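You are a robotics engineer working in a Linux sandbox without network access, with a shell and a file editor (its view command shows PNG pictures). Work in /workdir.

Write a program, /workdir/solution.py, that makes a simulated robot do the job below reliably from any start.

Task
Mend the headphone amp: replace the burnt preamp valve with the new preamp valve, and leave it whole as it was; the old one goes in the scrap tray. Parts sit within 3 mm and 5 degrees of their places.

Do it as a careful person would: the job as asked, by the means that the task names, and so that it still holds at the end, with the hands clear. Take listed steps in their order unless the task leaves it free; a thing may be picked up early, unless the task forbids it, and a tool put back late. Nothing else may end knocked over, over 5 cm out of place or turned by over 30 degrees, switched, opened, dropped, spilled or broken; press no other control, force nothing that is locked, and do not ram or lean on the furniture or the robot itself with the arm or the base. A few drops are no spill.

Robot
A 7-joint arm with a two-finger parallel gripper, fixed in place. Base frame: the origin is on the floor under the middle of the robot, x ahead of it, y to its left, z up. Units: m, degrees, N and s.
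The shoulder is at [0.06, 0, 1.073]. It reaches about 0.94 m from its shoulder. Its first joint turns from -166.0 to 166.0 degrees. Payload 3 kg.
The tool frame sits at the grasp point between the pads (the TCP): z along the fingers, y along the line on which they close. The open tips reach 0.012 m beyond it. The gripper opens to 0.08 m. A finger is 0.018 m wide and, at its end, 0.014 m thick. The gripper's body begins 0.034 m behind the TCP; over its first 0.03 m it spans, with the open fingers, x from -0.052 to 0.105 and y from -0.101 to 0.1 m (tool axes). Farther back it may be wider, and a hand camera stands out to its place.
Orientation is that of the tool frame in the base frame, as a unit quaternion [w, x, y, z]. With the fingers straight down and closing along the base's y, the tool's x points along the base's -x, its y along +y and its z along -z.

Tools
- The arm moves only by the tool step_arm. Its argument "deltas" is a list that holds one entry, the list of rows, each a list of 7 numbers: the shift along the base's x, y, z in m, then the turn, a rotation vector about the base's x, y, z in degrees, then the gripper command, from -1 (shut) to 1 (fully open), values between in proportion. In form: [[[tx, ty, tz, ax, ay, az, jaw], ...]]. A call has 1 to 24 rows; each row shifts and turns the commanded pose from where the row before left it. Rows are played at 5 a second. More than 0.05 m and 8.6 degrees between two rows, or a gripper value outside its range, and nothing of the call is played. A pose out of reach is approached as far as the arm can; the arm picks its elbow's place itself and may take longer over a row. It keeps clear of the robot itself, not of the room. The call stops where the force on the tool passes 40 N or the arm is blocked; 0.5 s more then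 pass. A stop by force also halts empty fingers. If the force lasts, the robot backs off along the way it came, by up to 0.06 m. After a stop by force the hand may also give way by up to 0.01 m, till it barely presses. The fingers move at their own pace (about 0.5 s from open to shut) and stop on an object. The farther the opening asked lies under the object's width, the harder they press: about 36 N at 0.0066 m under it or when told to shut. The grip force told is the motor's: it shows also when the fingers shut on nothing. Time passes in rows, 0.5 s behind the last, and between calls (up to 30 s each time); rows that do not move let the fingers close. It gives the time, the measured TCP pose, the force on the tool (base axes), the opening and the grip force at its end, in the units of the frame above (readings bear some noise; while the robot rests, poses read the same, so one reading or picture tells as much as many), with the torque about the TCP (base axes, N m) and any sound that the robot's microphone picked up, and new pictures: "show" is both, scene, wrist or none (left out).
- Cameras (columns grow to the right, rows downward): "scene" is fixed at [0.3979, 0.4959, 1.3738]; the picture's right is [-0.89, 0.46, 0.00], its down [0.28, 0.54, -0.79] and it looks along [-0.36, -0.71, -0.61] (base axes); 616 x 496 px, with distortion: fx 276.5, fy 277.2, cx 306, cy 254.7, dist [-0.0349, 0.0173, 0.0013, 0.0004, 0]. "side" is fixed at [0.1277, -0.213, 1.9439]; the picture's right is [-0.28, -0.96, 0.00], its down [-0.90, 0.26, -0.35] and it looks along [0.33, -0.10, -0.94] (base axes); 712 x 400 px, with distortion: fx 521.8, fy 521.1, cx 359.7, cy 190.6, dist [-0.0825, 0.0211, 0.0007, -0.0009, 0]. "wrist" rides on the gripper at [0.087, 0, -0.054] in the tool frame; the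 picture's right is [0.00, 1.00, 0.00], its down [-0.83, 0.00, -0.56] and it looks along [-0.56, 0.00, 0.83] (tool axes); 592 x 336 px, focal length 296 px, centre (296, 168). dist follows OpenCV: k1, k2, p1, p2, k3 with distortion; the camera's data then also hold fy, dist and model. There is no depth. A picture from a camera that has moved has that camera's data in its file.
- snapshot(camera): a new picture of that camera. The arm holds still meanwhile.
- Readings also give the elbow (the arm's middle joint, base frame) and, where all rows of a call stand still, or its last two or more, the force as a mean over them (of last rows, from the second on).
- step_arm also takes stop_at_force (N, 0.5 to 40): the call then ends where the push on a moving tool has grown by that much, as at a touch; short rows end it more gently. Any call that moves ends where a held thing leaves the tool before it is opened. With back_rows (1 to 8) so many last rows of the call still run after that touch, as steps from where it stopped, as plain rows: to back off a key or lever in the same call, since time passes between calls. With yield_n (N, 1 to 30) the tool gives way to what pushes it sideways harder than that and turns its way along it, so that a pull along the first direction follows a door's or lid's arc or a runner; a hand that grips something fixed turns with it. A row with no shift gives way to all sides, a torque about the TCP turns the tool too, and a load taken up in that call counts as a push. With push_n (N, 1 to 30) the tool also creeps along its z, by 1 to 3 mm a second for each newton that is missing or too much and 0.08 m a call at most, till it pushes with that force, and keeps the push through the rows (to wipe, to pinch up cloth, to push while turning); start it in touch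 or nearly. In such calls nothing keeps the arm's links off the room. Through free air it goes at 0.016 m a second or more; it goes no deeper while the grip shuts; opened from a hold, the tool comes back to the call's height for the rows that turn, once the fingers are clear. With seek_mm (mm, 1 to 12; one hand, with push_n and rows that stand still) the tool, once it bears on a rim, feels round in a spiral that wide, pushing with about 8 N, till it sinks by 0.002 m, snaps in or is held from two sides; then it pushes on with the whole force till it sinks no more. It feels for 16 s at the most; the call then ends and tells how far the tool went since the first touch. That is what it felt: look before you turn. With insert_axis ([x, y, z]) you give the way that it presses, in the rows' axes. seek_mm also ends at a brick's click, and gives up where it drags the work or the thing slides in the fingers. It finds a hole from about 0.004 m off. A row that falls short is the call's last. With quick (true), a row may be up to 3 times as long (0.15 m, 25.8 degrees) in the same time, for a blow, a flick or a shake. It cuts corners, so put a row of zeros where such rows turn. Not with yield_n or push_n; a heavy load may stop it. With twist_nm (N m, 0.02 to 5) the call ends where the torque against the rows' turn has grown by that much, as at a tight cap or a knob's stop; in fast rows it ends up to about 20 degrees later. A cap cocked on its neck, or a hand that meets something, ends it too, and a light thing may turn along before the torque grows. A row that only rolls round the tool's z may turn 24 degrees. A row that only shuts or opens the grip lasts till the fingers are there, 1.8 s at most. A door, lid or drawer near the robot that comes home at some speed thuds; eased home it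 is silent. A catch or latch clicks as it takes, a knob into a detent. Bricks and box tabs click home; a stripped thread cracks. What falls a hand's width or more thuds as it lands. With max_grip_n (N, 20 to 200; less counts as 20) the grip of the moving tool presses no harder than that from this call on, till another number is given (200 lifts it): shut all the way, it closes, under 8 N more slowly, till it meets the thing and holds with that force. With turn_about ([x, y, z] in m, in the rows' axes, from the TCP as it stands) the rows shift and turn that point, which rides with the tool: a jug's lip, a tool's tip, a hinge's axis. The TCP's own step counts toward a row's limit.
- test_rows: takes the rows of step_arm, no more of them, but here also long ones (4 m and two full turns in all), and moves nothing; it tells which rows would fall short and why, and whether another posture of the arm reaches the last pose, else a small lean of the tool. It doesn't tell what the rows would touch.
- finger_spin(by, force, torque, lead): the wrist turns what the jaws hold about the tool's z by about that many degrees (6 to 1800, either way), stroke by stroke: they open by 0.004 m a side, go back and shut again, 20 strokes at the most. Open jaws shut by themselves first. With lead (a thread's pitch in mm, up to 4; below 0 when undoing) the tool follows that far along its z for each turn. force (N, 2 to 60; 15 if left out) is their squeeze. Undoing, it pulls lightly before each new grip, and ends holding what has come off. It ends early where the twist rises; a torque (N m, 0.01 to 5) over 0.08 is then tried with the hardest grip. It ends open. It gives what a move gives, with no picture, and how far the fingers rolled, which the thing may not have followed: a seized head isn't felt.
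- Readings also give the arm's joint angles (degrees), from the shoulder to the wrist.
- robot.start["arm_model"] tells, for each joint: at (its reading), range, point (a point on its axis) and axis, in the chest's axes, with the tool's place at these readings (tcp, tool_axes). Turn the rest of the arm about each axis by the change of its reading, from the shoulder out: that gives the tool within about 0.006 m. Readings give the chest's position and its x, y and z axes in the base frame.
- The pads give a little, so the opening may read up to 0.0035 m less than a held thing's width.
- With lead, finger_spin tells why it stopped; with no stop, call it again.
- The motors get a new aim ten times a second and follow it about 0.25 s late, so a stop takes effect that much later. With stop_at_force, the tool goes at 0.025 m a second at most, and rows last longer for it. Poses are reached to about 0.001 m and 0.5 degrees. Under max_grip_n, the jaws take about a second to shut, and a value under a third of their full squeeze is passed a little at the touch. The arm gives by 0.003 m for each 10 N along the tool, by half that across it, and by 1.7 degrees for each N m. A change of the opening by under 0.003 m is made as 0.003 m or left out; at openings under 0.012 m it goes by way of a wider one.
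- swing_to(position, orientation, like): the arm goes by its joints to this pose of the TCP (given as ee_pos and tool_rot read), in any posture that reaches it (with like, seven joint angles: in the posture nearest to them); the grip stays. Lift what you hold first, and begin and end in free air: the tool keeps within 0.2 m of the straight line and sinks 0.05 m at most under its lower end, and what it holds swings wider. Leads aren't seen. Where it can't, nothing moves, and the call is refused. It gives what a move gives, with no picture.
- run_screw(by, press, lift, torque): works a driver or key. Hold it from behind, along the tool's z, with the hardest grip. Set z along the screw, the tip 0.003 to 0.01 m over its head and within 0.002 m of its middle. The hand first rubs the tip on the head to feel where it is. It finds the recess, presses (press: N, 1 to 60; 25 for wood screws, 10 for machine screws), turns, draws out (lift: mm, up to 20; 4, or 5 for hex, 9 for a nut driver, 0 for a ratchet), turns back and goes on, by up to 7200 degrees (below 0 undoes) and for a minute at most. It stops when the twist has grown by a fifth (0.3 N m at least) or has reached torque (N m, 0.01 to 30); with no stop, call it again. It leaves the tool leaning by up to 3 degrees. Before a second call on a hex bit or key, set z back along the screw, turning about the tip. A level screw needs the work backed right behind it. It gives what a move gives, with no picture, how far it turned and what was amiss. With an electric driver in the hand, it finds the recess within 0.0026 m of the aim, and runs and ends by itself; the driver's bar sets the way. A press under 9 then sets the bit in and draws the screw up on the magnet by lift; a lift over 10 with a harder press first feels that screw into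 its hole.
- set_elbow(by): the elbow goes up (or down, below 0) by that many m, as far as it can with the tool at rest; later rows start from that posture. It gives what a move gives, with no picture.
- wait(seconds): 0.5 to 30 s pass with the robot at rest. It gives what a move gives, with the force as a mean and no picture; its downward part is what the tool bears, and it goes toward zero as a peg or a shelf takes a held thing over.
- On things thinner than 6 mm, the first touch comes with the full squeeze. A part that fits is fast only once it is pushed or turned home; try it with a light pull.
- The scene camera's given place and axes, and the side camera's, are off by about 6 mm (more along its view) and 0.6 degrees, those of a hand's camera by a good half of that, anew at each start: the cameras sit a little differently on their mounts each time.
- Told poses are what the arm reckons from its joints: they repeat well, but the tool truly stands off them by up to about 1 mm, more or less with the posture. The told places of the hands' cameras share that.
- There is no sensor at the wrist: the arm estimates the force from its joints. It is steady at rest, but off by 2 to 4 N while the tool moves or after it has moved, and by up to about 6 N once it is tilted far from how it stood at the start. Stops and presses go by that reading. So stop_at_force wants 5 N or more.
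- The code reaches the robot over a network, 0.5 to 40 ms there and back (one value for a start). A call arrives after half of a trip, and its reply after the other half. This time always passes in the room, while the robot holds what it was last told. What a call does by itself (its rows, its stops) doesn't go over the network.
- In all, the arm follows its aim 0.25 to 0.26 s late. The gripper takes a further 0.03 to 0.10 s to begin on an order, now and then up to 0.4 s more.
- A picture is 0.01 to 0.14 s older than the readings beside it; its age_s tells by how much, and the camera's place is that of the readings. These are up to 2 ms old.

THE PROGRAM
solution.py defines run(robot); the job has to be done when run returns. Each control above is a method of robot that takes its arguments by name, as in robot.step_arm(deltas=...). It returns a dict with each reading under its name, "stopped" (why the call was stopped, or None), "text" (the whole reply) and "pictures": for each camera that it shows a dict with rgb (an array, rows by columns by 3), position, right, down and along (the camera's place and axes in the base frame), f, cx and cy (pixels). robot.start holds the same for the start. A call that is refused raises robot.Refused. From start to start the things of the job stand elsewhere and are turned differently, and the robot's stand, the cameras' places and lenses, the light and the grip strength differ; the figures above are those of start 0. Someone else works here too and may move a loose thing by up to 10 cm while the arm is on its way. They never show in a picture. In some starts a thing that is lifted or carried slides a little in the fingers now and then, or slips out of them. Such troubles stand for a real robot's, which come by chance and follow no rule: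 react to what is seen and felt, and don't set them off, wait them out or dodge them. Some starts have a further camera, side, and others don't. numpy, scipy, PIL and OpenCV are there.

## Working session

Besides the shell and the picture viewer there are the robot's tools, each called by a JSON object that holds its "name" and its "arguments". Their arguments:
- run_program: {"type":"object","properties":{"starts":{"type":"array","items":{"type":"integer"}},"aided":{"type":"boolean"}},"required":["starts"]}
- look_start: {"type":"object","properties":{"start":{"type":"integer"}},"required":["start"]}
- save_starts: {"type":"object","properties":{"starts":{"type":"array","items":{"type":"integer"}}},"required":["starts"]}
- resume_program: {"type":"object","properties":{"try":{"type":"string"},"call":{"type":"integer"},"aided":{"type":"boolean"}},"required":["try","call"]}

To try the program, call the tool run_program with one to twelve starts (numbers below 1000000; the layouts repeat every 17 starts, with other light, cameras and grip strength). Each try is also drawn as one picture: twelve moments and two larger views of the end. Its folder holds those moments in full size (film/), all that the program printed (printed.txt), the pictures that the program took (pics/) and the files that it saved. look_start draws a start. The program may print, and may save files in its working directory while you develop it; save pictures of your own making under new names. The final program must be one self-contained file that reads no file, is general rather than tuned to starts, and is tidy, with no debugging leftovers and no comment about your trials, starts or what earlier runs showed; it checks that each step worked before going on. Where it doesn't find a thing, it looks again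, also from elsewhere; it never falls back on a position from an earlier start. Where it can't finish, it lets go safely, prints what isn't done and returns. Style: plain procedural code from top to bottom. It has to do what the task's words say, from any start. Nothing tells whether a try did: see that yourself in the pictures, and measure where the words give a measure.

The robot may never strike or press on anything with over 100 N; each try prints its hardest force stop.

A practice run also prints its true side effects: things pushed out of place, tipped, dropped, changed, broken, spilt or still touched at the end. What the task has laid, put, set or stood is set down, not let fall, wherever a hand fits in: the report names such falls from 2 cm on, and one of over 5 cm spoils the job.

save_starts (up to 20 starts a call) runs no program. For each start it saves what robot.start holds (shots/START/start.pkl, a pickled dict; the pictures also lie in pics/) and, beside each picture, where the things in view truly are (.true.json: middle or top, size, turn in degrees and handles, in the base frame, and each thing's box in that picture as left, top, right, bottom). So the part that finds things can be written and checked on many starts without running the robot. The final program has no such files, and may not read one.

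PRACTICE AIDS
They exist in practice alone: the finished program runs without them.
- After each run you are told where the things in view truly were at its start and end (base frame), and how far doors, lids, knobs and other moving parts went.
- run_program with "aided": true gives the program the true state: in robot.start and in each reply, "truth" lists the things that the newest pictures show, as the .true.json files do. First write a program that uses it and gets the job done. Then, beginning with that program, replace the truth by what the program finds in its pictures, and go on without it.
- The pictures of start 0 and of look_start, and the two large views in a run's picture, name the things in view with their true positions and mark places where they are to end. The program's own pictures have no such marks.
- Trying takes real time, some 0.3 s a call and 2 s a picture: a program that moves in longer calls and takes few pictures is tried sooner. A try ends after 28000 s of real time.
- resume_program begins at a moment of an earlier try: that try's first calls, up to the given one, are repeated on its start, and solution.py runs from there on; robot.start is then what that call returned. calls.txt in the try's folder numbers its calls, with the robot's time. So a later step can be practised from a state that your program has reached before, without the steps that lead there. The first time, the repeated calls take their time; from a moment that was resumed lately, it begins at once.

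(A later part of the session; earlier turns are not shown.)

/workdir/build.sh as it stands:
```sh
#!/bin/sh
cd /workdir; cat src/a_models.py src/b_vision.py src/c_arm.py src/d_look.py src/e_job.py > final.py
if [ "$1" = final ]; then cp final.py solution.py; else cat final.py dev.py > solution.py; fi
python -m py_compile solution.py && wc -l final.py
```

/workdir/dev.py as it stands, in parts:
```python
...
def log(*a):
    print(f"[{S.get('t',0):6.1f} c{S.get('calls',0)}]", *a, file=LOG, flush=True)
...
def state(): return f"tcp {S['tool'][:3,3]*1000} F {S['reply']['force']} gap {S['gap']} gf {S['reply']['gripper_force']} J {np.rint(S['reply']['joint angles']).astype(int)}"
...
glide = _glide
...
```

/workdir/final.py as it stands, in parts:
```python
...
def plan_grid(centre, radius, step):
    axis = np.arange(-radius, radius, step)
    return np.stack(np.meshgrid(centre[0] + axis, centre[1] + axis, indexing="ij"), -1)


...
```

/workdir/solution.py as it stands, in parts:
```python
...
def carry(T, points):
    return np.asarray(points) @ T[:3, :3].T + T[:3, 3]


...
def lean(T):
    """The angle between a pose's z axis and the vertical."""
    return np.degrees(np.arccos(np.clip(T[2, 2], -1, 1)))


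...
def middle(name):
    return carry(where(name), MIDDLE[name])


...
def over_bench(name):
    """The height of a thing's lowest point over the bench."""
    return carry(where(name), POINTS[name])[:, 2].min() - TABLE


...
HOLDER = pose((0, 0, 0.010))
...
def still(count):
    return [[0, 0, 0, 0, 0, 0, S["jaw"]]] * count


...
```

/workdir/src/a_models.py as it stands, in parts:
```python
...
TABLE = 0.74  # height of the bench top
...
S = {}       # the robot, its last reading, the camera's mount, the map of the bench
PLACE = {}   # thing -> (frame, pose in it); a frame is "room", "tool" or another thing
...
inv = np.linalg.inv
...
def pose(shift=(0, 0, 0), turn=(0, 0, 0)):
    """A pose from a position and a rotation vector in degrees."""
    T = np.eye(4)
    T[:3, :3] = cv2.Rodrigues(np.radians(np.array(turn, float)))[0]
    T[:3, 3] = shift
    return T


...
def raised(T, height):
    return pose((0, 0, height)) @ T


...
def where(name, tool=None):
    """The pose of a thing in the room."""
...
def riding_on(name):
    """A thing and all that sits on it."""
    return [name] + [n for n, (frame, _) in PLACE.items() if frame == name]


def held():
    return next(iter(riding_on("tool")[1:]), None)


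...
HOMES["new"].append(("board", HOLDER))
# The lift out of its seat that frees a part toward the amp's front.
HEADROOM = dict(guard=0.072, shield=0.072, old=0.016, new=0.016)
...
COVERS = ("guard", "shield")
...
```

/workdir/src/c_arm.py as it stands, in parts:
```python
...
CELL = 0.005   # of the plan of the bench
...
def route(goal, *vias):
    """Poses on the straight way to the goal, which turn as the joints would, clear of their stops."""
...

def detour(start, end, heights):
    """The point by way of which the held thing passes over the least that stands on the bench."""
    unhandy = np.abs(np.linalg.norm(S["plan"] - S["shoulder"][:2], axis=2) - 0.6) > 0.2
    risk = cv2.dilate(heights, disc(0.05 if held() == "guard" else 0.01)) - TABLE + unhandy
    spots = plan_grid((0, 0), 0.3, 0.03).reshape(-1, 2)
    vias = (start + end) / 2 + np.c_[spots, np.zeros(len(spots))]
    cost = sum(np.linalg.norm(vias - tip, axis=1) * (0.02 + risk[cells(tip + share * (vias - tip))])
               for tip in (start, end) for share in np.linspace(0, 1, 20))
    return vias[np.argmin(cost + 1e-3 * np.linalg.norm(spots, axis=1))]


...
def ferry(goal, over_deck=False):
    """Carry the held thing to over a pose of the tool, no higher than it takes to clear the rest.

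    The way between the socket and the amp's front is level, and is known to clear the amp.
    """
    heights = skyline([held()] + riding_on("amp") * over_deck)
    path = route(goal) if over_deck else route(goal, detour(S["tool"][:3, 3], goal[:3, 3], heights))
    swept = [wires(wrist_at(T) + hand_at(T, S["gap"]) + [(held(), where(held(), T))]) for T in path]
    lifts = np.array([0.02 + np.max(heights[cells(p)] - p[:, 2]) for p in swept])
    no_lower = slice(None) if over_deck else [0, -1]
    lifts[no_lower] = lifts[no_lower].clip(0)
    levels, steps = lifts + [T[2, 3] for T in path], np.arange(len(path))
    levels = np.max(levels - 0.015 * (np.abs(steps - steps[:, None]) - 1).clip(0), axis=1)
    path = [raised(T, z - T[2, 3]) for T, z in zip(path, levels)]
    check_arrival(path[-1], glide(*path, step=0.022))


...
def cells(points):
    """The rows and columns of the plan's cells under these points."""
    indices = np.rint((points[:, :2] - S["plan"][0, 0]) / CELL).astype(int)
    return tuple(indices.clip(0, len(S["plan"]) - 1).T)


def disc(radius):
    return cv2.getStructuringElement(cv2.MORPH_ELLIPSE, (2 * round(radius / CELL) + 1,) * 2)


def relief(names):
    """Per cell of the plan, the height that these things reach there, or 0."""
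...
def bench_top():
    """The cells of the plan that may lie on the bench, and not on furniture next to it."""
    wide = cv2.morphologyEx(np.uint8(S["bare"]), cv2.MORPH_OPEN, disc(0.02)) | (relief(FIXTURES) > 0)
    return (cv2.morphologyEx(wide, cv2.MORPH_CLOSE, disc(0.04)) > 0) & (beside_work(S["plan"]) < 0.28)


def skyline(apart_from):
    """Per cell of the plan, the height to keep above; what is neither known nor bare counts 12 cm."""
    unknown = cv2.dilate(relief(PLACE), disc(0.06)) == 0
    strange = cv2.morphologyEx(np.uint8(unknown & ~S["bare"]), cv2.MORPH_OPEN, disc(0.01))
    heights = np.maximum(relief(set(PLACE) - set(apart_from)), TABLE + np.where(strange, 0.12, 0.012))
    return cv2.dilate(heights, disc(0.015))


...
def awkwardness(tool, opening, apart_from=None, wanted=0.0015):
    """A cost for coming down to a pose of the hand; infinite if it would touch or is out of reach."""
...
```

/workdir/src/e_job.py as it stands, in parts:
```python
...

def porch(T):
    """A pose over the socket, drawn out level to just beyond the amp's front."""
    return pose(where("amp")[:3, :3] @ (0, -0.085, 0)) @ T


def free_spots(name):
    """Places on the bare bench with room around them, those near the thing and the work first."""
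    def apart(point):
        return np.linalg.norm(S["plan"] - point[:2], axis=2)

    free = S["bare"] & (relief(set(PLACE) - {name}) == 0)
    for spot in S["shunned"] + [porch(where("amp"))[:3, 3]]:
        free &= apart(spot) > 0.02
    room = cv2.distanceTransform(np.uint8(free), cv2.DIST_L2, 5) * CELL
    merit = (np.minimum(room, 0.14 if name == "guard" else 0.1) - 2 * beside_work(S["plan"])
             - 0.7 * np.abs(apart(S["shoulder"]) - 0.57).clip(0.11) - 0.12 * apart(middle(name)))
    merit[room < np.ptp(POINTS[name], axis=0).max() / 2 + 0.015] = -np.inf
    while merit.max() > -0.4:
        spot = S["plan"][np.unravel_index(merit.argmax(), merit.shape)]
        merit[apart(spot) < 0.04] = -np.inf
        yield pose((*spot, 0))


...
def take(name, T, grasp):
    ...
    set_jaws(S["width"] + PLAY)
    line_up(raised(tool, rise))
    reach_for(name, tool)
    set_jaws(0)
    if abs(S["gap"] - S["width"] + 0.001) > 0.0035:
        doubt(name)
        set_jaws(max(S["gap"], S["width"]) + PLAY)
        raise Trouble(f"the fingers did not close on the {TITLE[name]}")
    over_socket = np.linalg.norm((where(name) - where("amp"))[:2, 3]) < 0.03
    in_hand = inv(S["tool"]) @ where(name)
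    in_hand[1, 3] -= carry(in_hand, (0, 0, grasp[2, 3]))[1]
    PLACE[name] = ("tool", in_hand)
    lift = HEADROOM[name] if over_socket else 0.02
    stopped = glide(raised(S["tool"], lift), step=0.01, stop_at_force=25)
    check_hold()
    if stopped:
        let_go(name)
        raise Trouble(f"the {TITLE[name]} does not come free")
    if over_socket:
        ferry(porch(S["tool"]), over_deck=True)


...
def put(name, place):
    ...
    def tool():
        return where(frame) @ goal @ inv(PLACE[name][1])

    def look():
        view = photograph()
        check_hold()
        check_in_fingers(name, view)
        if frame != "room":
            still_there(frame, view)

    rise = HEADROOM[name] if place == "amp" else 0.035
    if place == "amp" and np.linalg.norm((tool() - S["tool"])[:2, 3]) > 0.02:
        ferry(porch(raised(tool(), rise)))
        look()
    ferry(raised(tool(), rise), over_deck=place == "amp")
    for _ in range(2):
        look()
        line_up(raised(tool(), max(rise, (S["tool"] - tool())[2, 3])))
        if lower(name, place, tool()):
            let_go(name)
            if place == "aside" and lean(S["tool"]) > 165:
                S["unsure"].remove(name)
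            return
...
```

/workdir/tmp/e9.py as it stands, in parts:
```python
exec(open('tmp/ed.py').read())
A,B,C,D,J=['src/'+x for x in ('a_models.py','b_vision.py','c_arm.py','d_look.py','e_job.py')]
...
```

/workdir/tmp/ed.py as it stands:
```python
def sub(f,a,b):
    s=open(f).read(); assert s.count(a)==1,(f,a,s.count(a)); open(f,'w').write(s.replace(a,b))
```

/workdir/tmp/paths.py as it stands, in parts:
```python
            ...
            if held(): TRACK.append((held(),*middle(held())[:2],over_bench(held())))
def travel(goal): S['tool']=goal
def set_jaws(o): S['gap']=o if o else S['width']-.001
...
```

View /workdir/tmp/m.png

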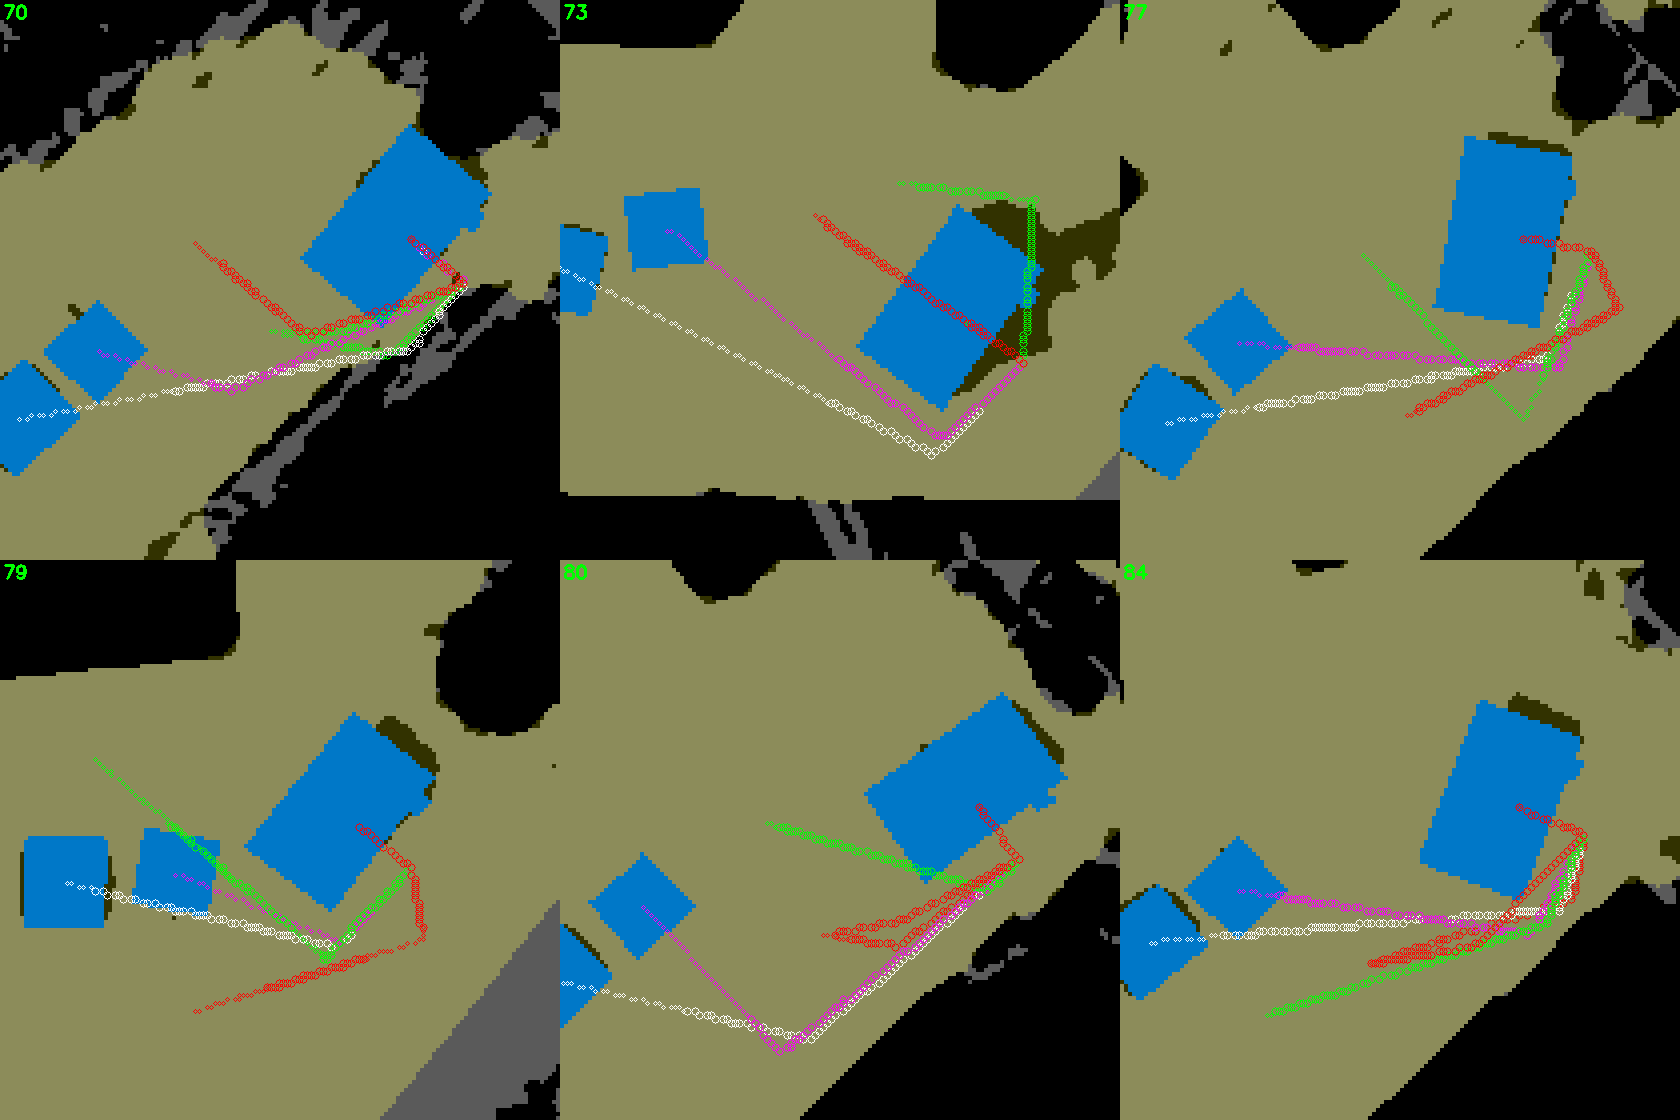

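```bash
cd /workdir; cp -r src src_bak31; cp final.py final_v4.py; sed -n 60,140p dev.py
```

```text
def _put(name, place, f=put):
    log('put', name, place); f(name, place)
put = _put
def _let(name, f=let_go):
    log('  let go', name, 'foot', where(name)[:3, 3] * 1000, state()); f(name)
let_go = _let
def _play(rows, f=play, **k):
    r = f(rows, **k)
    if 'push_n' in k: log('  push', S['reply']['text'][:260].replace('\n', ' | '))
    return r
play = _play
def _ferry(goal, over_deck=False, f=ferry):
    j = np.rint(S['reply']['joint angles']).astype(int); t = S['t']; S['top'] = 0; f(goal, over_deck)
    log(f"  ferried {S['t'] - t:.0f}s top {S['top']:.3f}", j, '->', np.rint(S['reply']['joint angles']).astype(int), 'want', posture(goal)[0].round().astype(int))
ferry = _ferry
def _glide(*path, f=glide, **k):
    if held(): S['top'] = max([S.get('top', 0)] + [carry(where(held(), T), POINTS[held()])[:, 2].min() - TABLE for T in path])
    return f(*path, **k)
glide = _glide
DROP = {}
def _move(name, place, f=move):
    rng = S.setdefault('rng', np.random.default_rng(int(S['survey'][0]['rgb'].sum()) + SEED))
    key = ('tried', name, place); S['fuse'] = None
    if key not in S and rng.random() < DROP.get(name, 0): S['fuse'] = int(rng.integers(*dict(guard=(8, 32), shield=(6, 25)).get(name, (2, 40))))
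    S[key] = True; f(name, place); S['fuse'] = None
move = _move
def _play2(rows, f=play, **k):
    if held() and S.get('fuse') is not None and np.abs(np.array(rows)[:, :6]).sum() > 0:
        n = S['fuse']
        if n >= len(rows): S['fuse'] -= len(rows)
        else:
            S['fuse'] = None; S['drops'] = S.get('drops', 0) + 1; name = held()
            f(rows[:n] + [r[:6] + [1.0] for r in rows[n:n + 3]], **k); S['jaw'] = 1.0; f(still(2)); S['gap'] = 0
            log('DROP', name, 'foot', where(name)[:3, 3] * 1000, 'amp frame', (inv(where('amp')) @ where(name))[:3, 3] * 1000)
            return 'dropped'
    return f(rows, **k)
play = _play2
NEAR = {}
def _put2(name, place, f=put):
    if NEAR.get((name, place)):
        NEAR[name, place] -= 1; rng = S['rng']; S['drops'] = S.get('drops', 0) + 1
        amp = where('amp')
        if name == 'new':
            cost, goal = best_goal(first_with_room(name, goals_for(name, 'amp'), inv(PLACE[name][1])), S['tool'])
            ferry(porch(raised(goal @ inv(PLACE[name][1]), .016)))
        for _ in range(300):
            T = S['tool'].copy(); T[:3, 3] = 0
            az = heading(amp[:3, 0]) + rng.choice([0, 180]) + rng.uniform(-25, 25)
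            T = yawed(az) @ pose(turn=(0, 32 if name == 'shield' else 14, 0)) @ yawed(-az + rng.uniform(-90, 90)) @ T
            T[:3, 3] += carry(amp, (rng.uniform(-.04, .02), -.056 - _ * .0001, 0)) - where(name, T)[:3, 3]
            T = raised(T, TABLE + .004 - carry(where(name, T), POINTS[name])[:, 2].min())
            if np.isfinite(awkwardness(T, .06, name, .004)) and distance_to([('amp', amp)], wires([(name, where(name, T))]), .01) > .003: break
        else: return f(name, place)
        glide(raised(T, S['tool'][2, 3] - T[2, 3] + .0), step=.01); glide(T, step=.01, stop_at_force=8)
        PLACE[name] = ('room', where(name)); doubt(name); set_jaws(.06); glide(raised(S['tool'], .05), step=.01)
        S['force slide'] = name; log('DROP near', name); return
    f(name, place)
put = _put2
def _choose(name, place, f=choose_way):
    r = f(name, place)
    if S.get('force slide') == name and lean(where(name)) > 30:
        S['force slide'] = None
        log('  natural plan', r[0], 'amp frame', (inv(where('amp')) @ [*middle(name), 1])[:3] * 1000, round(heading((inv(where('amp')) @ where(name))[:3, 2])))
        if [p for p in pinches(name)]: return np.inf, None, None, (name, place)
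    return r
choose_way = _choose
def _pinches(name, f=pinches):
    r = f(name); hard = [p for p in r if SKEW[0] < abs(p[1][:3, 1] @ where(name)[:3, 2]) < SKEW[1]]
    return hard or r
pinches = _pinches
SKEW = [0, 0]
def _ps(name, f=plan_slide):
    t = time.process_time(); tool, op, end = r = f(name)
    log('  plan slide', name, f'tilt {180 - lean(tool):.0f} open {op:.3f} skew {abs(tool[:3, 1] @ where(name)[:3, 2]):.2f}', (end - tool)[:3, 3] * 1000, f'{time.process_time() - t:.0f}s'); return r
plan_slide = _ps
def _sj(o, f=set_jaws):
    f(o)
    if o == 0 and not held(): log('  shut', state())
set_jaws = _sj
def _sc(name, f=slide_clear):
    f(name); log('  slid, expect', middle(name) * 1000)
```

```bash
cd /workdir; export OMP_NUM_THREADS=1; python - <<'EOF'
exec(open('tmp/ed.py').read())
s=open('src/c_arm.py').read()
a=s.index('def detour('); b=s.index('def travel(')
s=s[:a]+'''def hazard():
    """Per cell of the plan, how bad it is to carry the held thing there.

    Worst are the bench's edge and the amp, where it would be lost if it fell, and the ends of reach.
    """
    inland = cv2.distanceTransform(np.uint8(bench_top()), cv2.DIST_L2, 5) * CELL
    unhandy = np.abs(np.linalg.norm(S["plan"] - S["shoulder"][:2], axis=2) - 0.6) > 0.2
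    clutter = skyline([held()]) - TABLE + np.float32(0.35) * (relief(["amp"]) > 0)
    clutter = cv2.dilate(clutter, disc(0.04 if held() == "guard" else 0.01))
    return 0.03 + clutter + np.exp(-(inland / 0.08) ** 1.5) + 2 * unhandy


def toll(start, ends, hazards):
    """The hazard summed along the straight ways from a point to each of several others."""
    passed = [hazards[cells(start + share * (ends - start))] for share in np.linspace(0, 1, 30)]
    return np.linalg.norm((ends - start)[:, :2], axis=1) * np.mean(passed, axis=0)


def detour(start, end, hazards):
    """The toll of the safest way between two points, and the point at which that way bends."""
    spots = plan_grid((0, 0), 0.3, 0.02).reshape(-1, 2)
    vias = (start + end) / 2 + np.c_[spots, np.zeros(len(spots))]
    tolls = toll(start, vias, hazards) + toll(end, vias, hazards) + 1e-3 * np.hypot(*spots.T)
    return tolls.min(), vias[tolls.argmin()]


'''+s[b:]
open('src/c_arm.py','w').write(s)
sub('src/c_arm.py','''    The way between the socket and the amp's front is level, and is known to clear the amp.
    """
    heights = skyline([held()] + riding_on("amp") * over_deck)
    path = route(goal) if over_deck else route(goal, detour(S["tool"][:3, 3], goal[:3, 3], heights))
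''','''    The way over the deck, between the socket and a porch, is level and is known to clear the amp.
    """
    heights = skyline([held()] + riding_on("amp") * over_deck)
    vias = [] if over_deck else detour(S["tool"][:3, 3], goal[:3, 3], hazard())[1:]
    path = route(goal, *vias)
''')
sub('src/e_job.py','''def porch(T):
    """A pose over the socket, drawn out level to just beyond the amp's front."""
    return pose(where("amp")[:3, :3] @ (0, -0.085, 0)) @ T
''','''def over_socket(T):
    return np.linalg.norm((T - where("amp"))[:2, 3]) < 0.03


def porches(T):
    """A pose over the socket, drawn out level to just beyond the amp's front, and beyond its back."""
    return [pose(where("amp")[:3, :3] @ (0, y, 0)) @ T for y in (-0.085, 0.14)]


def safest_porch(T, far_end):
    """The porch for the way between the tool's pose over the socket and another pose.

    Only the covers are lifted high enough to pass over the amp's back.
    """
    front, back = porches(T)
    if held() not in COVERS or np.isinf(awkwardness(back, S["gap"])):
        return front
    hazards = hazard()
    return min(front, back, key=lambda porch: toll(T[:3, 3], porch[None, :3, 3], hazards)[0]
               + detour(porch[:3, 3], far_end[:3, 3], hazards)[0])
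''')
sub('src/e_job.py','[porch(where("amp"))[:3, 3]]','[porches(where("amp"))[0][:3, 3]]')
sub('src/e_job.py','''    over_socket = np.linalg.norm((where(name) - where("amp"))[:2, 3]) < 0.03
    in_hand''','''    in_hand''')
sub('src/e_job.py','lift = HEADROOM[name] if over_socket else 0.02','lift = HEADROOM[name] if over_socket(where(name)) else 0.02')
sub('src/e_job.py','''    if over_socket:
        ferry(porch(S["tool"]), over_deck=True)
''','')
sub('src/e_job.py','''    if place == "amp" and np.linalg.norm((tool() - S["tool"])[:2, 3]) > 0.02:
        ferry(porch(raised(tool(), rise)))
        look()
''','''    if place != "amp" and over_socket(where(name)):
        ferry(safest_porch(S["tool"], tool()), over_deck=True)
    if place == "amp" and np.linalg.norm((tool() - S["tool"])[:2, 3]) > 0.02:
        ferry(safest_porch(raised(tool(), rise), S["tool"]))
        look()
''')
sub('dev.py','ferry(porch(raised(goal @ inv(PLACE[name][1]), .016)))','ferry(porches(raised(goal @ inv(PLACE[name][1]), .016))[0])')
sub('src/a_models.py',"# The lift out of its seat that frees a part toward the amp's front.","# The lift out of its seat from which a part can be drawn off the amp level.")
EOF
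./build.sh final; python tmp/paths.py 70,80,84,77,79,73
```

```text
1626 final.py
70 guard length 0.47 least room 0.092 top 0.122
70 shield length 0.52 least room 0.092 top 0.122
70 old length 0.96 least room 0.011 top 0.139
70 new length 0.79 least room 0.011 top 0.139
70 shield length 0.52 least room 0.092 top 0.122
70 guard length 0.48 least room 0.092 top 0.122
73 guard length 0.38 least room 0.225 top 0.122
73 shield length 0.54 least room 0.106 top 0.131
73 old length 0.80 least room 0.100 top 0.073
73 new length 0.72 least room 0.099 top 0.078
73 shield length 0.54 least room 0.106 top 0.131
73 guard length 0.38 least room 0.225 top 0.122
77 guard length 0.58 least room 0.140 top 0.122
77 shield length 0.36 least room 0.159 top 0.122
77 old length 0.78 least room 0.096 top 0.110
77 new length 0.68 least room 0.095 top 0.112
77 shield length 0.37 least room 0.159 top 0.122
77 guard length 0.58 least room 0.140 top 0.122
79 guard length 0.57 least room 0.159 top 0.122
79 shield length 0.74 least room 0.112 top 0.122
79 old length 0.63 least room 0.170 top 0.097
79 new length 0.48 least room 0.170 top 0.068
79 shield length 0.74 least room 0.112 top 0.122
79 guard length 0.57 least room 0.159 top 0.122
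80 guard length 0.68 least room 0.144 top 0.122
80 shield length 0.54 least room 0.144 top 0.122
80 old length 0.78 least room 0.066 top 0.131
80 new length 0.66 least room 0.066 top 0.131
80 shield length 0.54 least room 0.144 top 0.122
80 guard length 0.68 least room 0.144 top 0.122
84 guard length 0.55 least room 0.140 top 0.122
84 shield length 0.67 least room 0.159 top 0.122
84 old length 0.82 least room 0.082 top 0.112
84 new length 0.66 least room 0.082 top 0.105
84 shield length 0.67 least room 0.159 top 0.122
84 guard length 0.55 least room 0.140 top 0.122
```

View /workdir/tmp/m.png

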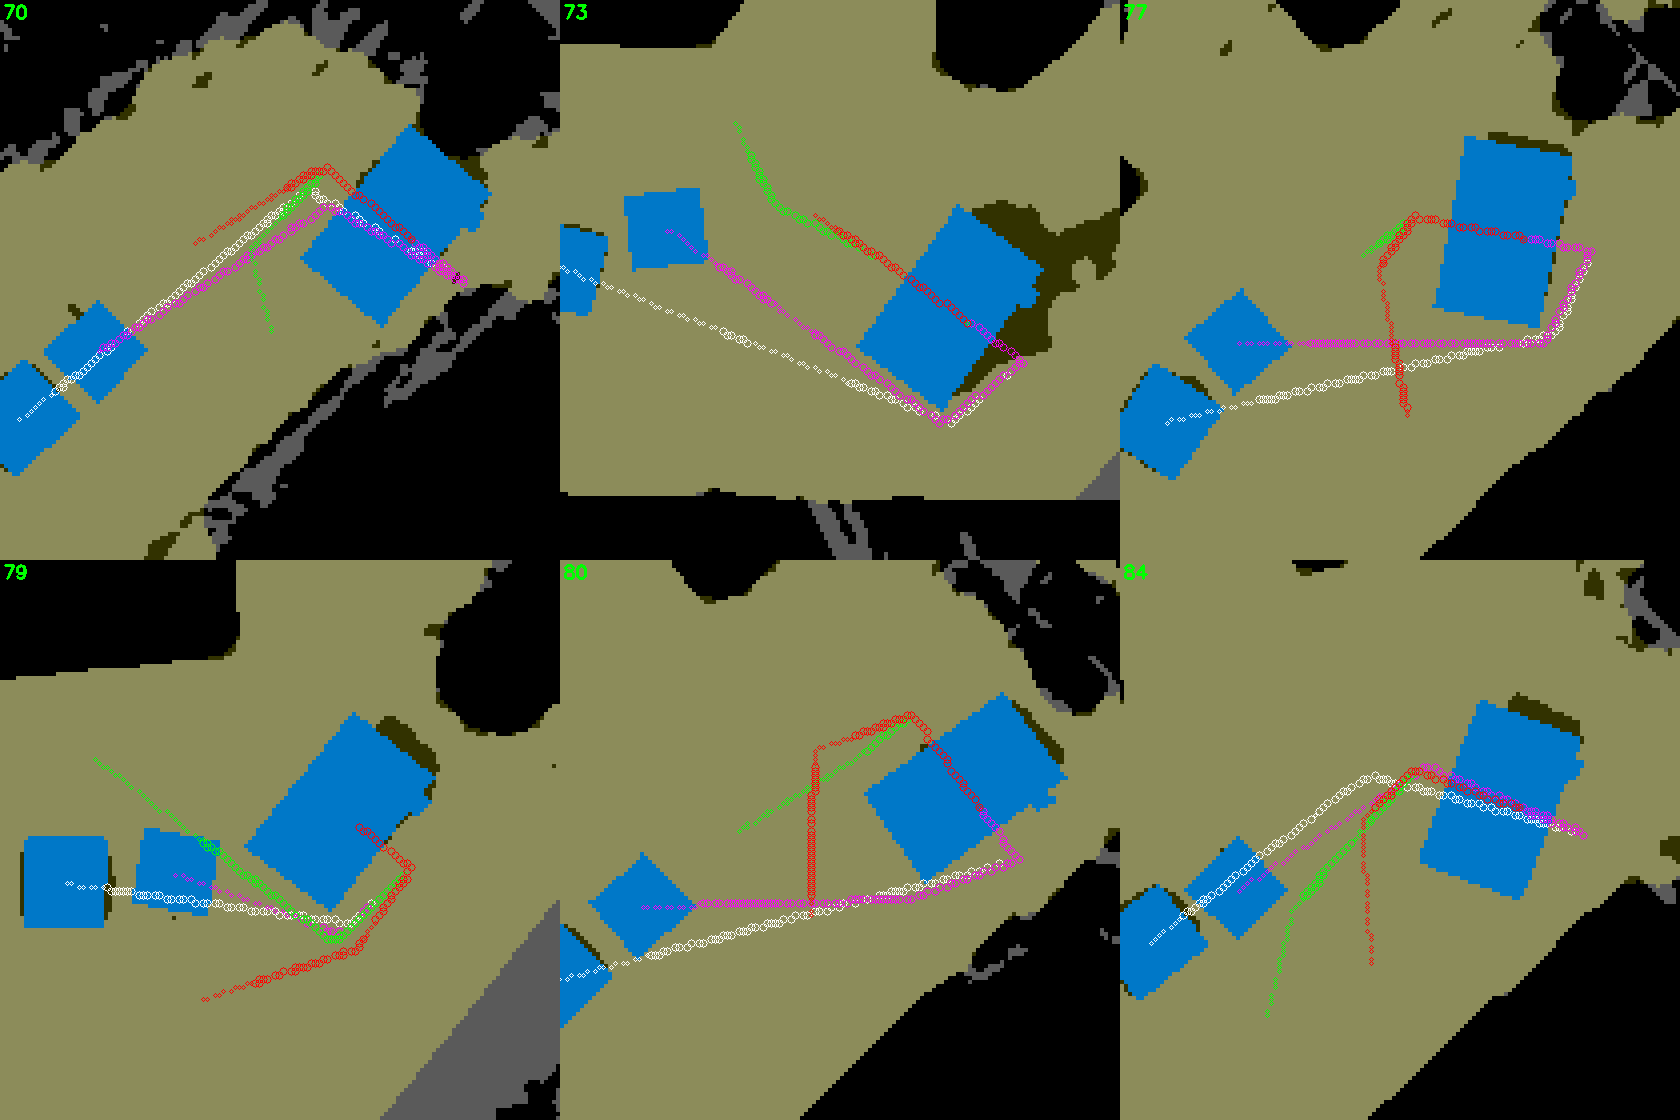

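```bash
cd /workdir; sed -n 140,200p dev.py
```

```text
    f(name); log('  slid, expect', middle(name) * 1000)
slide_clear = _sc
SEED = 0
_T = Trouble
class Trouble(Exception):
    def __init__(self, m):
        log('TROUBLE', m[:60], '|', state()); super().__init__(m); S['nt'] = S.get('nt', 0) + 1
        if S['nt'] > 4 + S.get('drops', 0) or S['t'] > 1000 + 200 * S.get('drops', 0): raise RuntimeError('too many')
def _run(robot, f=run):
    try: f(robot)
    except Exception: log(traceback.format_exc()); print('CRASH', traceback.format_exc()[-300:])
    log('end', f'cpu {time.process_time():.0f}')
run = _run
```

```bash
cd /workdir; cat > exp_drop.py <<'EOF'

# ---- practice only: let go on purpose at chosen places, to see how things land
MODE = 'back'
PARTS = ('guard', 'shield', 'old')
def safest_porch(T, far_end, f=safest_porch):
    if held() in S.setdefault('dropped', {}) or held() not in PARTS: return f(T, far_end)
    if MODE == 'back':
        if held() == 'old': glide(raised(T, .038)); T = S['tool']
        return porches(T)[1]
    return porches(T)[0]
def _play3(rows, f=play, **k):
    name = held()
    if name in PARTS and name not in S.setdefault('dropped', {}):
        p = middle(name) + np.cumsum(np.array(rows)[:, :3], 0); own = carry(inv(where('amp')), p)
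        inland = (cv2.distanceTransform(np.uint8(bench_top()), cv2.DIST_L2, 5) * CELL)[cells(p)]
        ok = np.flatnonzero((own[:, 1] > .015) & (own[:, 1] < .11) if MODE == 'back' else (inland < .09) & (own[:, 1] < -.05) & ((own[:, 1] < -.07) | (abs(own[:, 0]) > .01)) * (len(rows) > 9))
        if len(ok):
            n = int(S['rng'].choice(ok)); S['drops'] = S.get('drops', 0) + 1; S['dropped'][name] = 1
            f(rows[:n] + [r[:6] + [1.0] for r in rows[n:n + 3]], **k); S['jaw'] = 1.0; f(still(2)); S['gap'] = 0
            m = f"DROP {name} at {np.rint(own[n] * 1000)} inland {inland[n]:.3f} height {over_bench(name):.3f}"; log(m); print(m)
            return 'dropped'
    return f(rows, **k)
play = _play3
def _nm(f=next_move):
    if PLACE['old'][0] == 'tray': raise RuntimeError('enough')
    keep = PLACE['new']; PLACE['new'] = ('board', HOLDER); r = f(); PLACE['new'] = keep
    return r
next_move = _nm
def _loc(name, f=locate):
    f(name)
    if name in S.get('dropped', {}) and S['dropped'][name] == 1:
        S['dropped'][name] = 2; print('  lies at', np.rint(carry(inv(where('amp')), middle(name)) * 1000), 'lean', round(lean(where(name))))
locate = _loc
class Trouble(Exception):
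    def __init__(self, m):
        log('TROUBLE', m[:60], '|', state()); super().__init__(m); S['nt'] = S.get('nt', 0) + 1
        if S['nt'] > 2 + S.get('drops', 0) or 'not to be found' in m: raise RuntimeError('too many: ' + m)
EOF
sed -i "s/print('CRASH', traceback.format_exc()\[-300:\])/print('CRASH', traceback.format_exc().splitlines()[-1])/" dev.py
./build.sh; cat exp_drop.py >> solution.py; python -m py_compile solution.py
```

```text
1626 final.py
```

{"name": "run_program", "arguments": {"starts": [2,12,16,9,5,19,29,33], "aided": true}}

```text
start 2: the program ran to its end; ended at 675 s after 343 calls; force stops 0; side effects: none; picture: runs/032_start2/film.png
truly, at the start (base frame, m): headphone amp middle [0.693, 0.039, 0.786], turned -40.0 degrees; valve shield middle [0.68, 0.023, 0.823], turned -40.0 degrees; valve guard middle [0.68, 0.023, 0.845], turned -40.0 degrees; power valve middle [0.639, 0.057, 0.829], turned -40.0 degrees; power valve middle [0.72, -0.01, 0.829], turned -40.0 degrees; new preamp valve middle [0.588, 0.445, 0.756], turned 125.0 degrees; scrap tray inside top [0.457, 0.511, 0.744], turned -45.0 degrees; valve board middle [0.539, 0.417, 0.749], turned -45.0 degrees; scrap tray middle [0.457, 0.511, 0.752], turned -45.0 degrees
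truly, at the end (base frame, m): headphone amp middle [0.693, 0.039, 0.786], turned -40.0 degrees; valve shield middle [0.685, 0.26, 0.773], turned -176.0 degrees; valve guard middle [0.506, 0.204, 0.795], turned 75.0 degrees; power valve middle [0.64, 0.057, 0.83], turned -40.0 degrees; power valve middle [0.72, -0.009, 0.83], turned -40.0 degrees; new preamp valve middle [0.588, 0.445, 0.756], turned 125.0 degrees; burnt preamp valve middle [0.46, 0.51, 0.754], turned 30.0 degrees; scrap tray inside top [0.457, 0.511, 0.744], turned -45.0 degrees; scrap tray middle [0.457, 0.511, 0.752], turned -45.0 degrees; valve board middle [0.539, 0.417, 0.749], turned -45.0 degrees; amplifier leaflet middle [0.668, 0.755, 0.873], turned -46.0 degrees; kitchen scale tare button middle [0.141, 0.77, 0.899], slid to -0.0 (shut 0.0, open 0.002)
truly, parts that move: heated propagator lamp switch turns from 0 (shut) to 48 (open) degrees: -0 at the start, -0 to -0 on the way, -0 at the end; heated propagator warmth selector turns from 0 (shut) to 150 (open) degrees: 0 at the start, 0 to 0 on the way, 0 at the end; kitchen scale tare button slides from 0 (shut) to 2 (open) mm: -0 at the start, -0 to -0 on the way, -0 at the end
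DROP guard at [  0.  28. 177.] inland 0.172 height 0.122
Setback: the valve guard slipped out of the fingers.
  lies at [ -0.  15. 113.] lean 36
Setback: the hand met something on the way to the valve guard.
Setback: the hand met something on the way to the valve guard.
DROP shield at [ -0.  98. 155.] inland 0.238 height 0.122
Setback: the valve shield slipped out of the fingers.
  lies at [ 27. 210.  16.] lean 90
DROP old at [ -0.  84. 133.] inland 0.249 height 0.105
Setback: the burnt valve slipped out of the fingers.
  lies at [-39. 261.  11.] lean 89
CRASH RuntimeError: enough

start 12: the program ran to its end; ended at 625 s after 289 calls; force stops 0; side effects: none; picture: runs/032_start12/film.png
truly, at the start (base frame, m): headphone amp middle [0.738, -0.027, 0.786], turned -54.0 degrees; valve shield middle [0.721, -0.039, 0.823], turned -54.0 degrees; valve guard middle [0.721, -0.039, 0.845], turned -54.0 degrees; power valve middle [0.691, 0.003, 0.829], turned -54.0 degrees; power valve middle [0.752, -0.081, 0.829], turned -54.0 degrees; new preamp valve middle [0.579, 0.404, 0.758], turned 93.0 degrees; scrap tray inside top [0.502, 0.488, 0.744], turned -45.0 degrees
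truly, at the end (base frame, m): headphone amp middle [0.738, -0.027, 0.786], turned -54.0 degrees; valve shield middle [0.686, 0.265, 0.773], turned -1.0 degrees; valve guard middle [0.591, 0.175, 0.795], turned -30.0 degrees; power valve middle [0.691, 0.003, 0.829], turned -54.0 degrees; power valve middle [0.752, -0.081, 0.829], turned -54.0 degrees; new preamp valve middle [0.579, 0.404, 0.758], turned 93.0 degrees; burnt preamp valve middle [0.505, 0.491, 0.754], turned 165.0 degrees; scrap tray inside top [0.502, 0.488, 0.744], turned -45.0 degrees; scrap tray middle [0.502, 0.488, 0.752], turned -45.0 degrees; valve board middle [0.595, 0.38, 0.749], turned -47.0 degrees; amplifier leaflet middle [0.706, 0.719, 0.873], turned -43.0 degrees; kitchen scale middle [0.198, 0.834, 0.889], turned -45.0 degrees
truly, parts that move: kitchen scale tare button slides from 0 (shut) to 2 (open) mm: -0 at the start, -0 to -0 on the way, -0 at the end; heated propagator warmth selector turns from 0 (shut) to 150 (open) degrees: 0 at the start, 0 to 0 on the way, 0 at the end; heated propagator lamp switch turns from 0 (shut) to 48 (open) degrees: -0 at the start, -0 to -0 on the way, -0 at the end
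DROP guard at [  0.  70. 178.] inland 0.109 height 0.122
Setback: the valve guard slipped out of the fingers.
  lies at [  0.  52. 147.] lean 0
DROP shield at [ -1.  28. 154.] inland 0.117 height 0.121
Setback: the valve shield slipped out of the fingers.
  lies at [-0. -0. 83.] lean 0
DROP old at [  0.  83. 132.] inland 0.108 height 0.105
Setback: the burnt valve slipped out of the fingers.
  lies at [-20. 245.  11.] lean 88
CRASH RuntimeError: enough

start 16: the program ran to its end; ended at 594 s after 298 calls; force stops 0; side effects: none; picture: runs/032_start16/film.png
truly, at the start (base frame, m): headphone amp middle [0.76, 0.048, 0.786], turned -21.0 degrees; valve shield middle [0.752, 0.029, 0.823], turned -21.0 degrees; valve guard middle [0.752, 0.029, 0.845], turned -21.0 degrees; power valve middle [0.704, 0.047, 0.829], turned -21.0 degrees; power valve middle [0.801, 0.01, 0.829], turned -21.0 degrees; new preamp valve middle [0.689, 0.396, 0.758], turned 12.0 degrees; scrap tray inside top [0.585, 0.492, 0.744], turned -51.0 degrees
truly, at the end (base frame, m): headphone amp middle [0.76, 0.048, 0.786], turned -21.0 degrees; valve shield middle [0.45, 0.345, 0.773], turned -41.0 degrees; valve guard middle [0.56, 0.214, 0.795], turned 0.0 degrees; power valve middle [0.704, 0.047, 0.829], turned -21.0 degrees; power valve middle [0.801, 0.01, 0.829], turned -21.0 degrees; new preamp valve middle [0.689, 0.396, 0.758], turned 12.0 degrees; burnt preamp valve middle [0.582, 0.493, 0.754], turned 37.0 degrees; scrap tray inside top [0.585, 0.492, 0.744], turned -51.0 degrees; scrap tray middle [0.585, 0.492, 0.752], turned -51.0 degrees; valve board middle [0.651, 0.382, 0.749], turned -45.0 degrees; amplifier leaflet middle [0.805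, 0.727, 0.873], turned -44.0 degrees; kitchen scale tare button middle [0.247, 0.735, 0.899], slid to -0.0 (shut 0.0, open 0.002)
truly, parts that move: kitchen scale tare button slides from 0 (shut) to 2 (open) mm: -0 at the start, -0 to -0 on the way, -0 at the end
DROP guard at [ -0.  70. 177.] inland 0.214 height 0.122
Setback: the valve guard slipped out of the fingers.
  lies at [  1.  56. 148.] lean 0
DROP shield at [ -1.  84. 155.] inland 0.228 height 0.122
Setback: the valve shield slipped out of the fingers.
  lies at [-67. 255.  16.] lean 90
DROP old at [ -0.  41. 132.] inland 0.195 height 0.105
Setback: the burnt valve slipped out of the fingers.
  lies at [ 1. 28. 78.] lean 0
CRASH RuntimeError: enough

start 9: the program ran to its end; ended at 506 s after 255 calls; force stops 0; side effects: none; picture: runs/032_start9/film.png
truly, at the start (base frame, m): headphone amp middle [0.74, -0.006, 0.786], turned -11.0 degrees; valve shield middle [0.737, -0.026, 0.823], turned -11.0 degrees; valve guard middle [0.737, -0.026, 0.845], turned -11.0 degrees; power valve middle [0.686, -0.016, 0.829], turned -11.0 degrees; power valve middle [0.788, -0.035, 0.829], turned -11.0 degrees; new preamp valve middle [0.581, 0.34, 0.756], turned 132.0 degrees; scrap tray inside top [0.505, 0.424, 0.744], turned -35.0 degrees
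truly, at the end (base frame, m): headphone amp middle [0.74, -0.006, 0.786], turned -11.0 degrees; valve shield middle [0.726, 0.0, 0.833], turned -25.0 degrees; valve guard middle [0.56, 0.16, 0.795], turned -45.0 degrees; power valve middle [0.685, -0.017, 0.829], turned -11.0 degrees; power valve middle [0.788, -0.036, 0.829], turned -11.0 degrees; new preamp valve middle [0.581, 0.34, 0.756], turned 132.0 degrees; burnt preamp valve middle [0.737, -0.027, 0.821], turned -11.0 degrees; scrap tray inside top [0.505, 0.424, 0.744], turned -35.0 degrees; cress seedling middle [0.863, -0.439, 0.913], turned 125.0 degrees; teal band t-shirt middle [1.085, 0.207, 0.772], its own corners (two of the hem, then the upper outer ends) [[1.032, 0.147, 0.741], [1.077, 0.204, 0.741], [1.189, 0.172, 0.741], [0.991, 0.222, 0.741]], the middle of its top edge [1.16, 0.25, 0.745], 21% lying open; valve board middle [0.606, 0.33, 0.749], turned -48.0 degrees
truly, parts that move: kitchen scale tare button slides from 0 (shut) to 2 (open) mm: -0 at the start, -0 to -0 on the way, -0 at the end; heated propagator lamp switch turns from 0 (shut) to 48 (open) degrees: -0 at the start, -0 to -0 on the way, -0 at the end; heated propagator warmth selector turns from 0 (shut) to 150 (open) degrees: 0 at the start, 0 to 0 on the way, 0 at the end
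DROP guard at [  0.  42. 177.] inland 0.240 height 0.121
Setback: the valve guard slipped out of the fingers.
  lies at [  1.  35. 118.] lean 65
Setback: the hand met something on the way to the valve guard.
Setback: the hand met something on the way to the valve guard.
DROP shield at [  0.  56. 155.] inland 0.262 height 0.122
Setback: the valve shield slipped out of the fingers.
  lies at [-15.  23.  90.] lean 118
CRASH RuntimeError: too many: the hand has no room to take the valve shield

start 5: the program ran to its end; ended at 398 s after 189 calls; force stops 0; side effects: none; picture: runs/032_start5/film.png
truly, at the start (base frame, m): headphone amp middle [0.494, -0.399, 0.786], turned -36.0 degrees; valve shield middle [0.482, -0.416, 0.823], turned -36.0 degrees; valve guard middle [0.482, -0.416, 0.845], turned -36.0 degrees; power valve middle [0.44, -0.386, 0.829], turned -36.0 degrees; power valve middle [0.524, -0.446, 0.829], turned -36.0 degrees; new preamp valve middle [0.551, -0.029, 0.759], turned -1.0 degrees; burnt preamp valve middle [0.482, -0.416, 0.821], turned -36.0 degrees; scrap tray inside top [0.549, 0.099, 0.744], turned -104.0 degrees; valve board middle [0.596, -0.04, 0.749], turned -84.0 degrees
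truly, at the end (base frame, m): headphone amp middle [0.494, -0.399, 0.786], turned -36.0 degrees; valve shield middle [0.489, -0.382, 0.828], turned -52.0 degrees; valve guard middle [0.645, -0.221, 0.795], turned 120.0 degrees; power valve middle [0.44, -0.386, 0.829], turned -36.0 degrees; power valve middle [0.524, -0.446, 0.829], turned -36.0 degrees; new preamp valve middle [0.551, -0.029, 0.759], turned -1.0 degrees; burnt preamp valve middle [0.482, -0.416, 0.821], turned -36.0 degrees; scrap tray inside top [0.549, 0.099, 0.744], turned -104.0 degrees; valve board middle [0.596, -0.04, 0.749], turned -84.0 degrees; teal band t-shirt middle [0.863, -0.471, 0.772], its own corners (two of the hem, then the upper outer ends) [[0.784, -0.475, 0.741], [0.856, -0.467, 0.741], [0.912, -0.569, 0.741], [0.808, -0.394, 0.741]], the middle of its top edge [0.947, -0.493, 0.745], 21% lying open
truly, parts that move: kitchen scale tare button slides from 0 (shut) to 2 (open) mm: -0 at the start, -0 to -0 on the way, -0 at the end; toaster browning dial turns from 0 (shut) to 250 (open) degrees: 100 at the start, 100 to 100 on the way, 100 at the end; heated propagator warmth selector turns from 0 (shut) to 150 (open) degrees: 0 at the start, 0 to 0 on the way, 0 at the end
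DROP guard at [ -0.  56. 178.] inland 0.265 height 0.122
Setback: the valve guard slipped out of the fingers.
  lies at [ -4. 274.  28.] lean 90
DROP shield at [ -1.  56. 155.] inland 0.278 height 0.122
Setback: the valve shield slipped out of the fingers.
  lies at [-16.  35.  80.] lean 87
Setback: the hand has no room to take the valve shield.
Setback: the hand has no room to take the valve shield.
CRASH RuntimeError: too many: the hand has no room to take the valve shield

start 19: the program ran to its end; ended at 112 s after 56 calls; force stops 0; side effects: none; picture: runs/032_start19/film.png
truly, at the start (base frame, m): headphone amp middle [0.693, 0.039, 0.786], turned -40.0 degrees; valve shield middle [0.68, 0.024, 0.823], turned -40.0 degrees; valve guard middle [0.68, 0.024, 0.845], turned -40.0 degrees; power valve middle [0.639, 0.057, 0.829], turned -40.0 degrees; power valve middle [0.72, -0.01, 0.829], turned -40.0 degrees; new preamp valve middle [0.588, 0.445, 0.756], turned 125.0 degrees; scrap tray inside top [0.457, 0.512, 0.744], turned -45.0 degrees; valve board middle [0.539, 0.417, 0.749], turned -45.0 degrees; scrap tray middle [0.457, 0.512, 0.752], turned -45.0 degrees
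truly, at the end (base frame, m): headphone amp middle [0.693, 0.039, 0.786], turned -40.0 degrees; valve shield middle [0.68, 0.024, 0.823], turned -40.0 degrees; valve guard middle [0.68, 0.024, 0.845], turned -40.0 degrees; power valve middle [0.639, 0.057, 0.829], turned -40.0 degrees; power valve middle [0.72, -0.01, 0.829], turned -40.0 degrees; new preamp valve middle [0.588, 0.445, 0.756], turned 125.0 degrees; scrap tray inside top [0.457, 0.512, 0.744], turned -45.0 degrees; valve board middle [0.539, 0.417, 0.749], turned -45.0 degrees; scrap tray middle [0.457, 0.512, 0.752], turned -45.0 degrees
truly, parts that move: heated propagator warmth selector turns from 0 (shut) to 150 (open) degrees: 0 at the start, 0 to 0 on the way, 0 at the end; kitchen scale tare button slides from 0 (shut) to 2 (open) mm: -0 at the start, -0 to -0 on the way, -0 at the end
CRASH RuntimeError: too many: the amp is not to be found

start 29: the program ran to its end; ended at 399 s after 191 calls; force stops 0; side effects: none; picture: runs/032_start29/film.png
truly, at the start (base frame, m): headphone amp middle [0.738, -0.027, 0.786], turned -54.0 degrees; valve shield middle [0.721, -0.039, 0.823], turned -54.0 degrees; valve guard middle [0.721, -0.039, 0.845], turned -54.0 degrees; power valve middle [0.691, 0.003, 0.829], turned -54.0 degrees; power valve middle [0.752, -0.081, 0.829], turned -54.0 degrees; new preamp valve middle [0.579, 0.404, 0.758], turned 93.0 degrees; scrap tray inside top [0.502, 0.488, 0.744], turned -45.0 degrees
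truly, at the end (base frame, m): headphone amp middle [0.738, -0.027, 0.786], turned -54.0 degrees; valve shield middle [0.755, -0.033, 0.827], turned -34.0 degrees; valve guard middle [0.586, 0.17, 0.795], turned 75.0 degrees; power valve middle [0.691, 0.003, 0.829], turned -54.0 degrees; power valve middle [0.752, -0.081, 0.829], turned -54.0 degrees; new preamp valve middle [0.579, 0.404, 0.758], turned 93.0 degrees; burnt preamp valve middle [0.721, -0.039, 0.821], turned -54.0 degrees; scrap tray inside top [0.502, 0.488, 0.744], turned -45.0 degrees; cress seedling middle [0.863, -0.368, 0.913], turned 125.0 degrees; heated propagator warmth selector middle [1.076, -0.298, 0.894], turned to 0.0 degrees (shut 0.0, open 150.0); heated propagator lamp switch middle [1.127, -0.236, 0.885], turned to -0.0 degrees (shut 0.0, open 48.0)
truly, parts that move: kitchen scale tare button slides from 0 (shut) to 2 (open) mm: -0 at the start, -0 to -0 on the way, -0 at the end; heated propagator warmth selector turns from 0 (shut) to 150 (open) degrees: 0 at the start, 0 to 0 on the way, 0 at the end; heated propagator lamp switch turns from 0 (shut) to 48 (open) degrees: -0 at the start, -0 to -0 on the way, -0 at the end
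DROP guard at [ -1.  28. 177.] inland 0.112 height 0.122
Setback: the valve guard slipped out of the fingers.
  lies at [-13.  14. 113.] lean 35
DROP shield at [  0.  70. 155.] inland 0.109 height 0.122
Setback: the valve shield slipped out of the fingers.
  lies at [15. 32. 87.] lean 107
Setback: the hand has no room to take the valve shield.
Setback: the hand has no room to take the valve shield.
CRASH RuntimeError: too many: the hand has no room to take the valve shield

start 33: the program ran to its end; ended at 289 s after 135 calls; force stops 0; side effects: none; picture: runs/032_start33/film.png
truly, at the start (base frame, m): headphone amp middle [0.76, 0.048, 0.786], turned -21.0 degrees; valve shield middle [0.752, 0.029, 0.823], turned -21.0 degrees; valve guard middle [0.752, 0.029, 0.845], turned -21.0 degrees; power valve middle [0.704, 0.047, 0.829], turned -21.0 degrees; power valve middle [0.801, 0.01, 0.829], turned -21.0 degrees; new preamp valve middle [0.689, 0.396, 0.758], turned 12.0 degrees; scrap tray inside top [0.585, 0.492, 0.744], turned -51.0 degrees
truly, at the end (base frame, m): headphone amp middle [0.76, 0.048, 0.786], turned -21.0 degrees; valve shield middle [0.752, 0.029, 0.823], turned -21.0 degrees; valve guard middle [0.842, 0.279, 0.768], turned -16.0 degrees; power valve middle [0.704, 0.047, 0.829], turned -21.0 degrees; power valve middle [0.801, 0.01, 0.829], turned -21.0 degrees; new preamp valve middle [0.689, 0.396, 0.758], turned 12.0 degrees; scrap tray inside top [0.585, 0.492, 0.744], turned -51.0 degrees; valve board middle [0.651, 0.382, 0.749], turned -45.0 degrees; teal band t-shirt middle [1.155, 0.277, 0.772], its own corners (two of the hem, then the upper outer ends) [[1.103, 0.218, 0.741], [1.148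, 0.275, 0.741], [1.26, 0.242, 0.741], [1.062, 0.293, 0.741]], the middle of its top edge [1.23, 0.32, 0.745], 21% lying open; scrap tray middle [0.585, 0.492, 0.752], turned -51.0 degrees
truly, parts that move: kitchen scale tare button slides from 0 (shut) to 2 (open) mm: -0 at the start, -0 to -0 on the way, -0 at the end
Setback: the valve guard slipped out of the fingers.
DROP guard at [ -0.  56. 178.] inland 0.093 height 0.122
Setback: the valve guard slipped out of the fingers.
  lies at [ -5. 266.  28.] lean 90
Setback: the hand has no room to take the valve guard.
CRASH RuntimeError: too many: the hand has no room to take the valve guard
```

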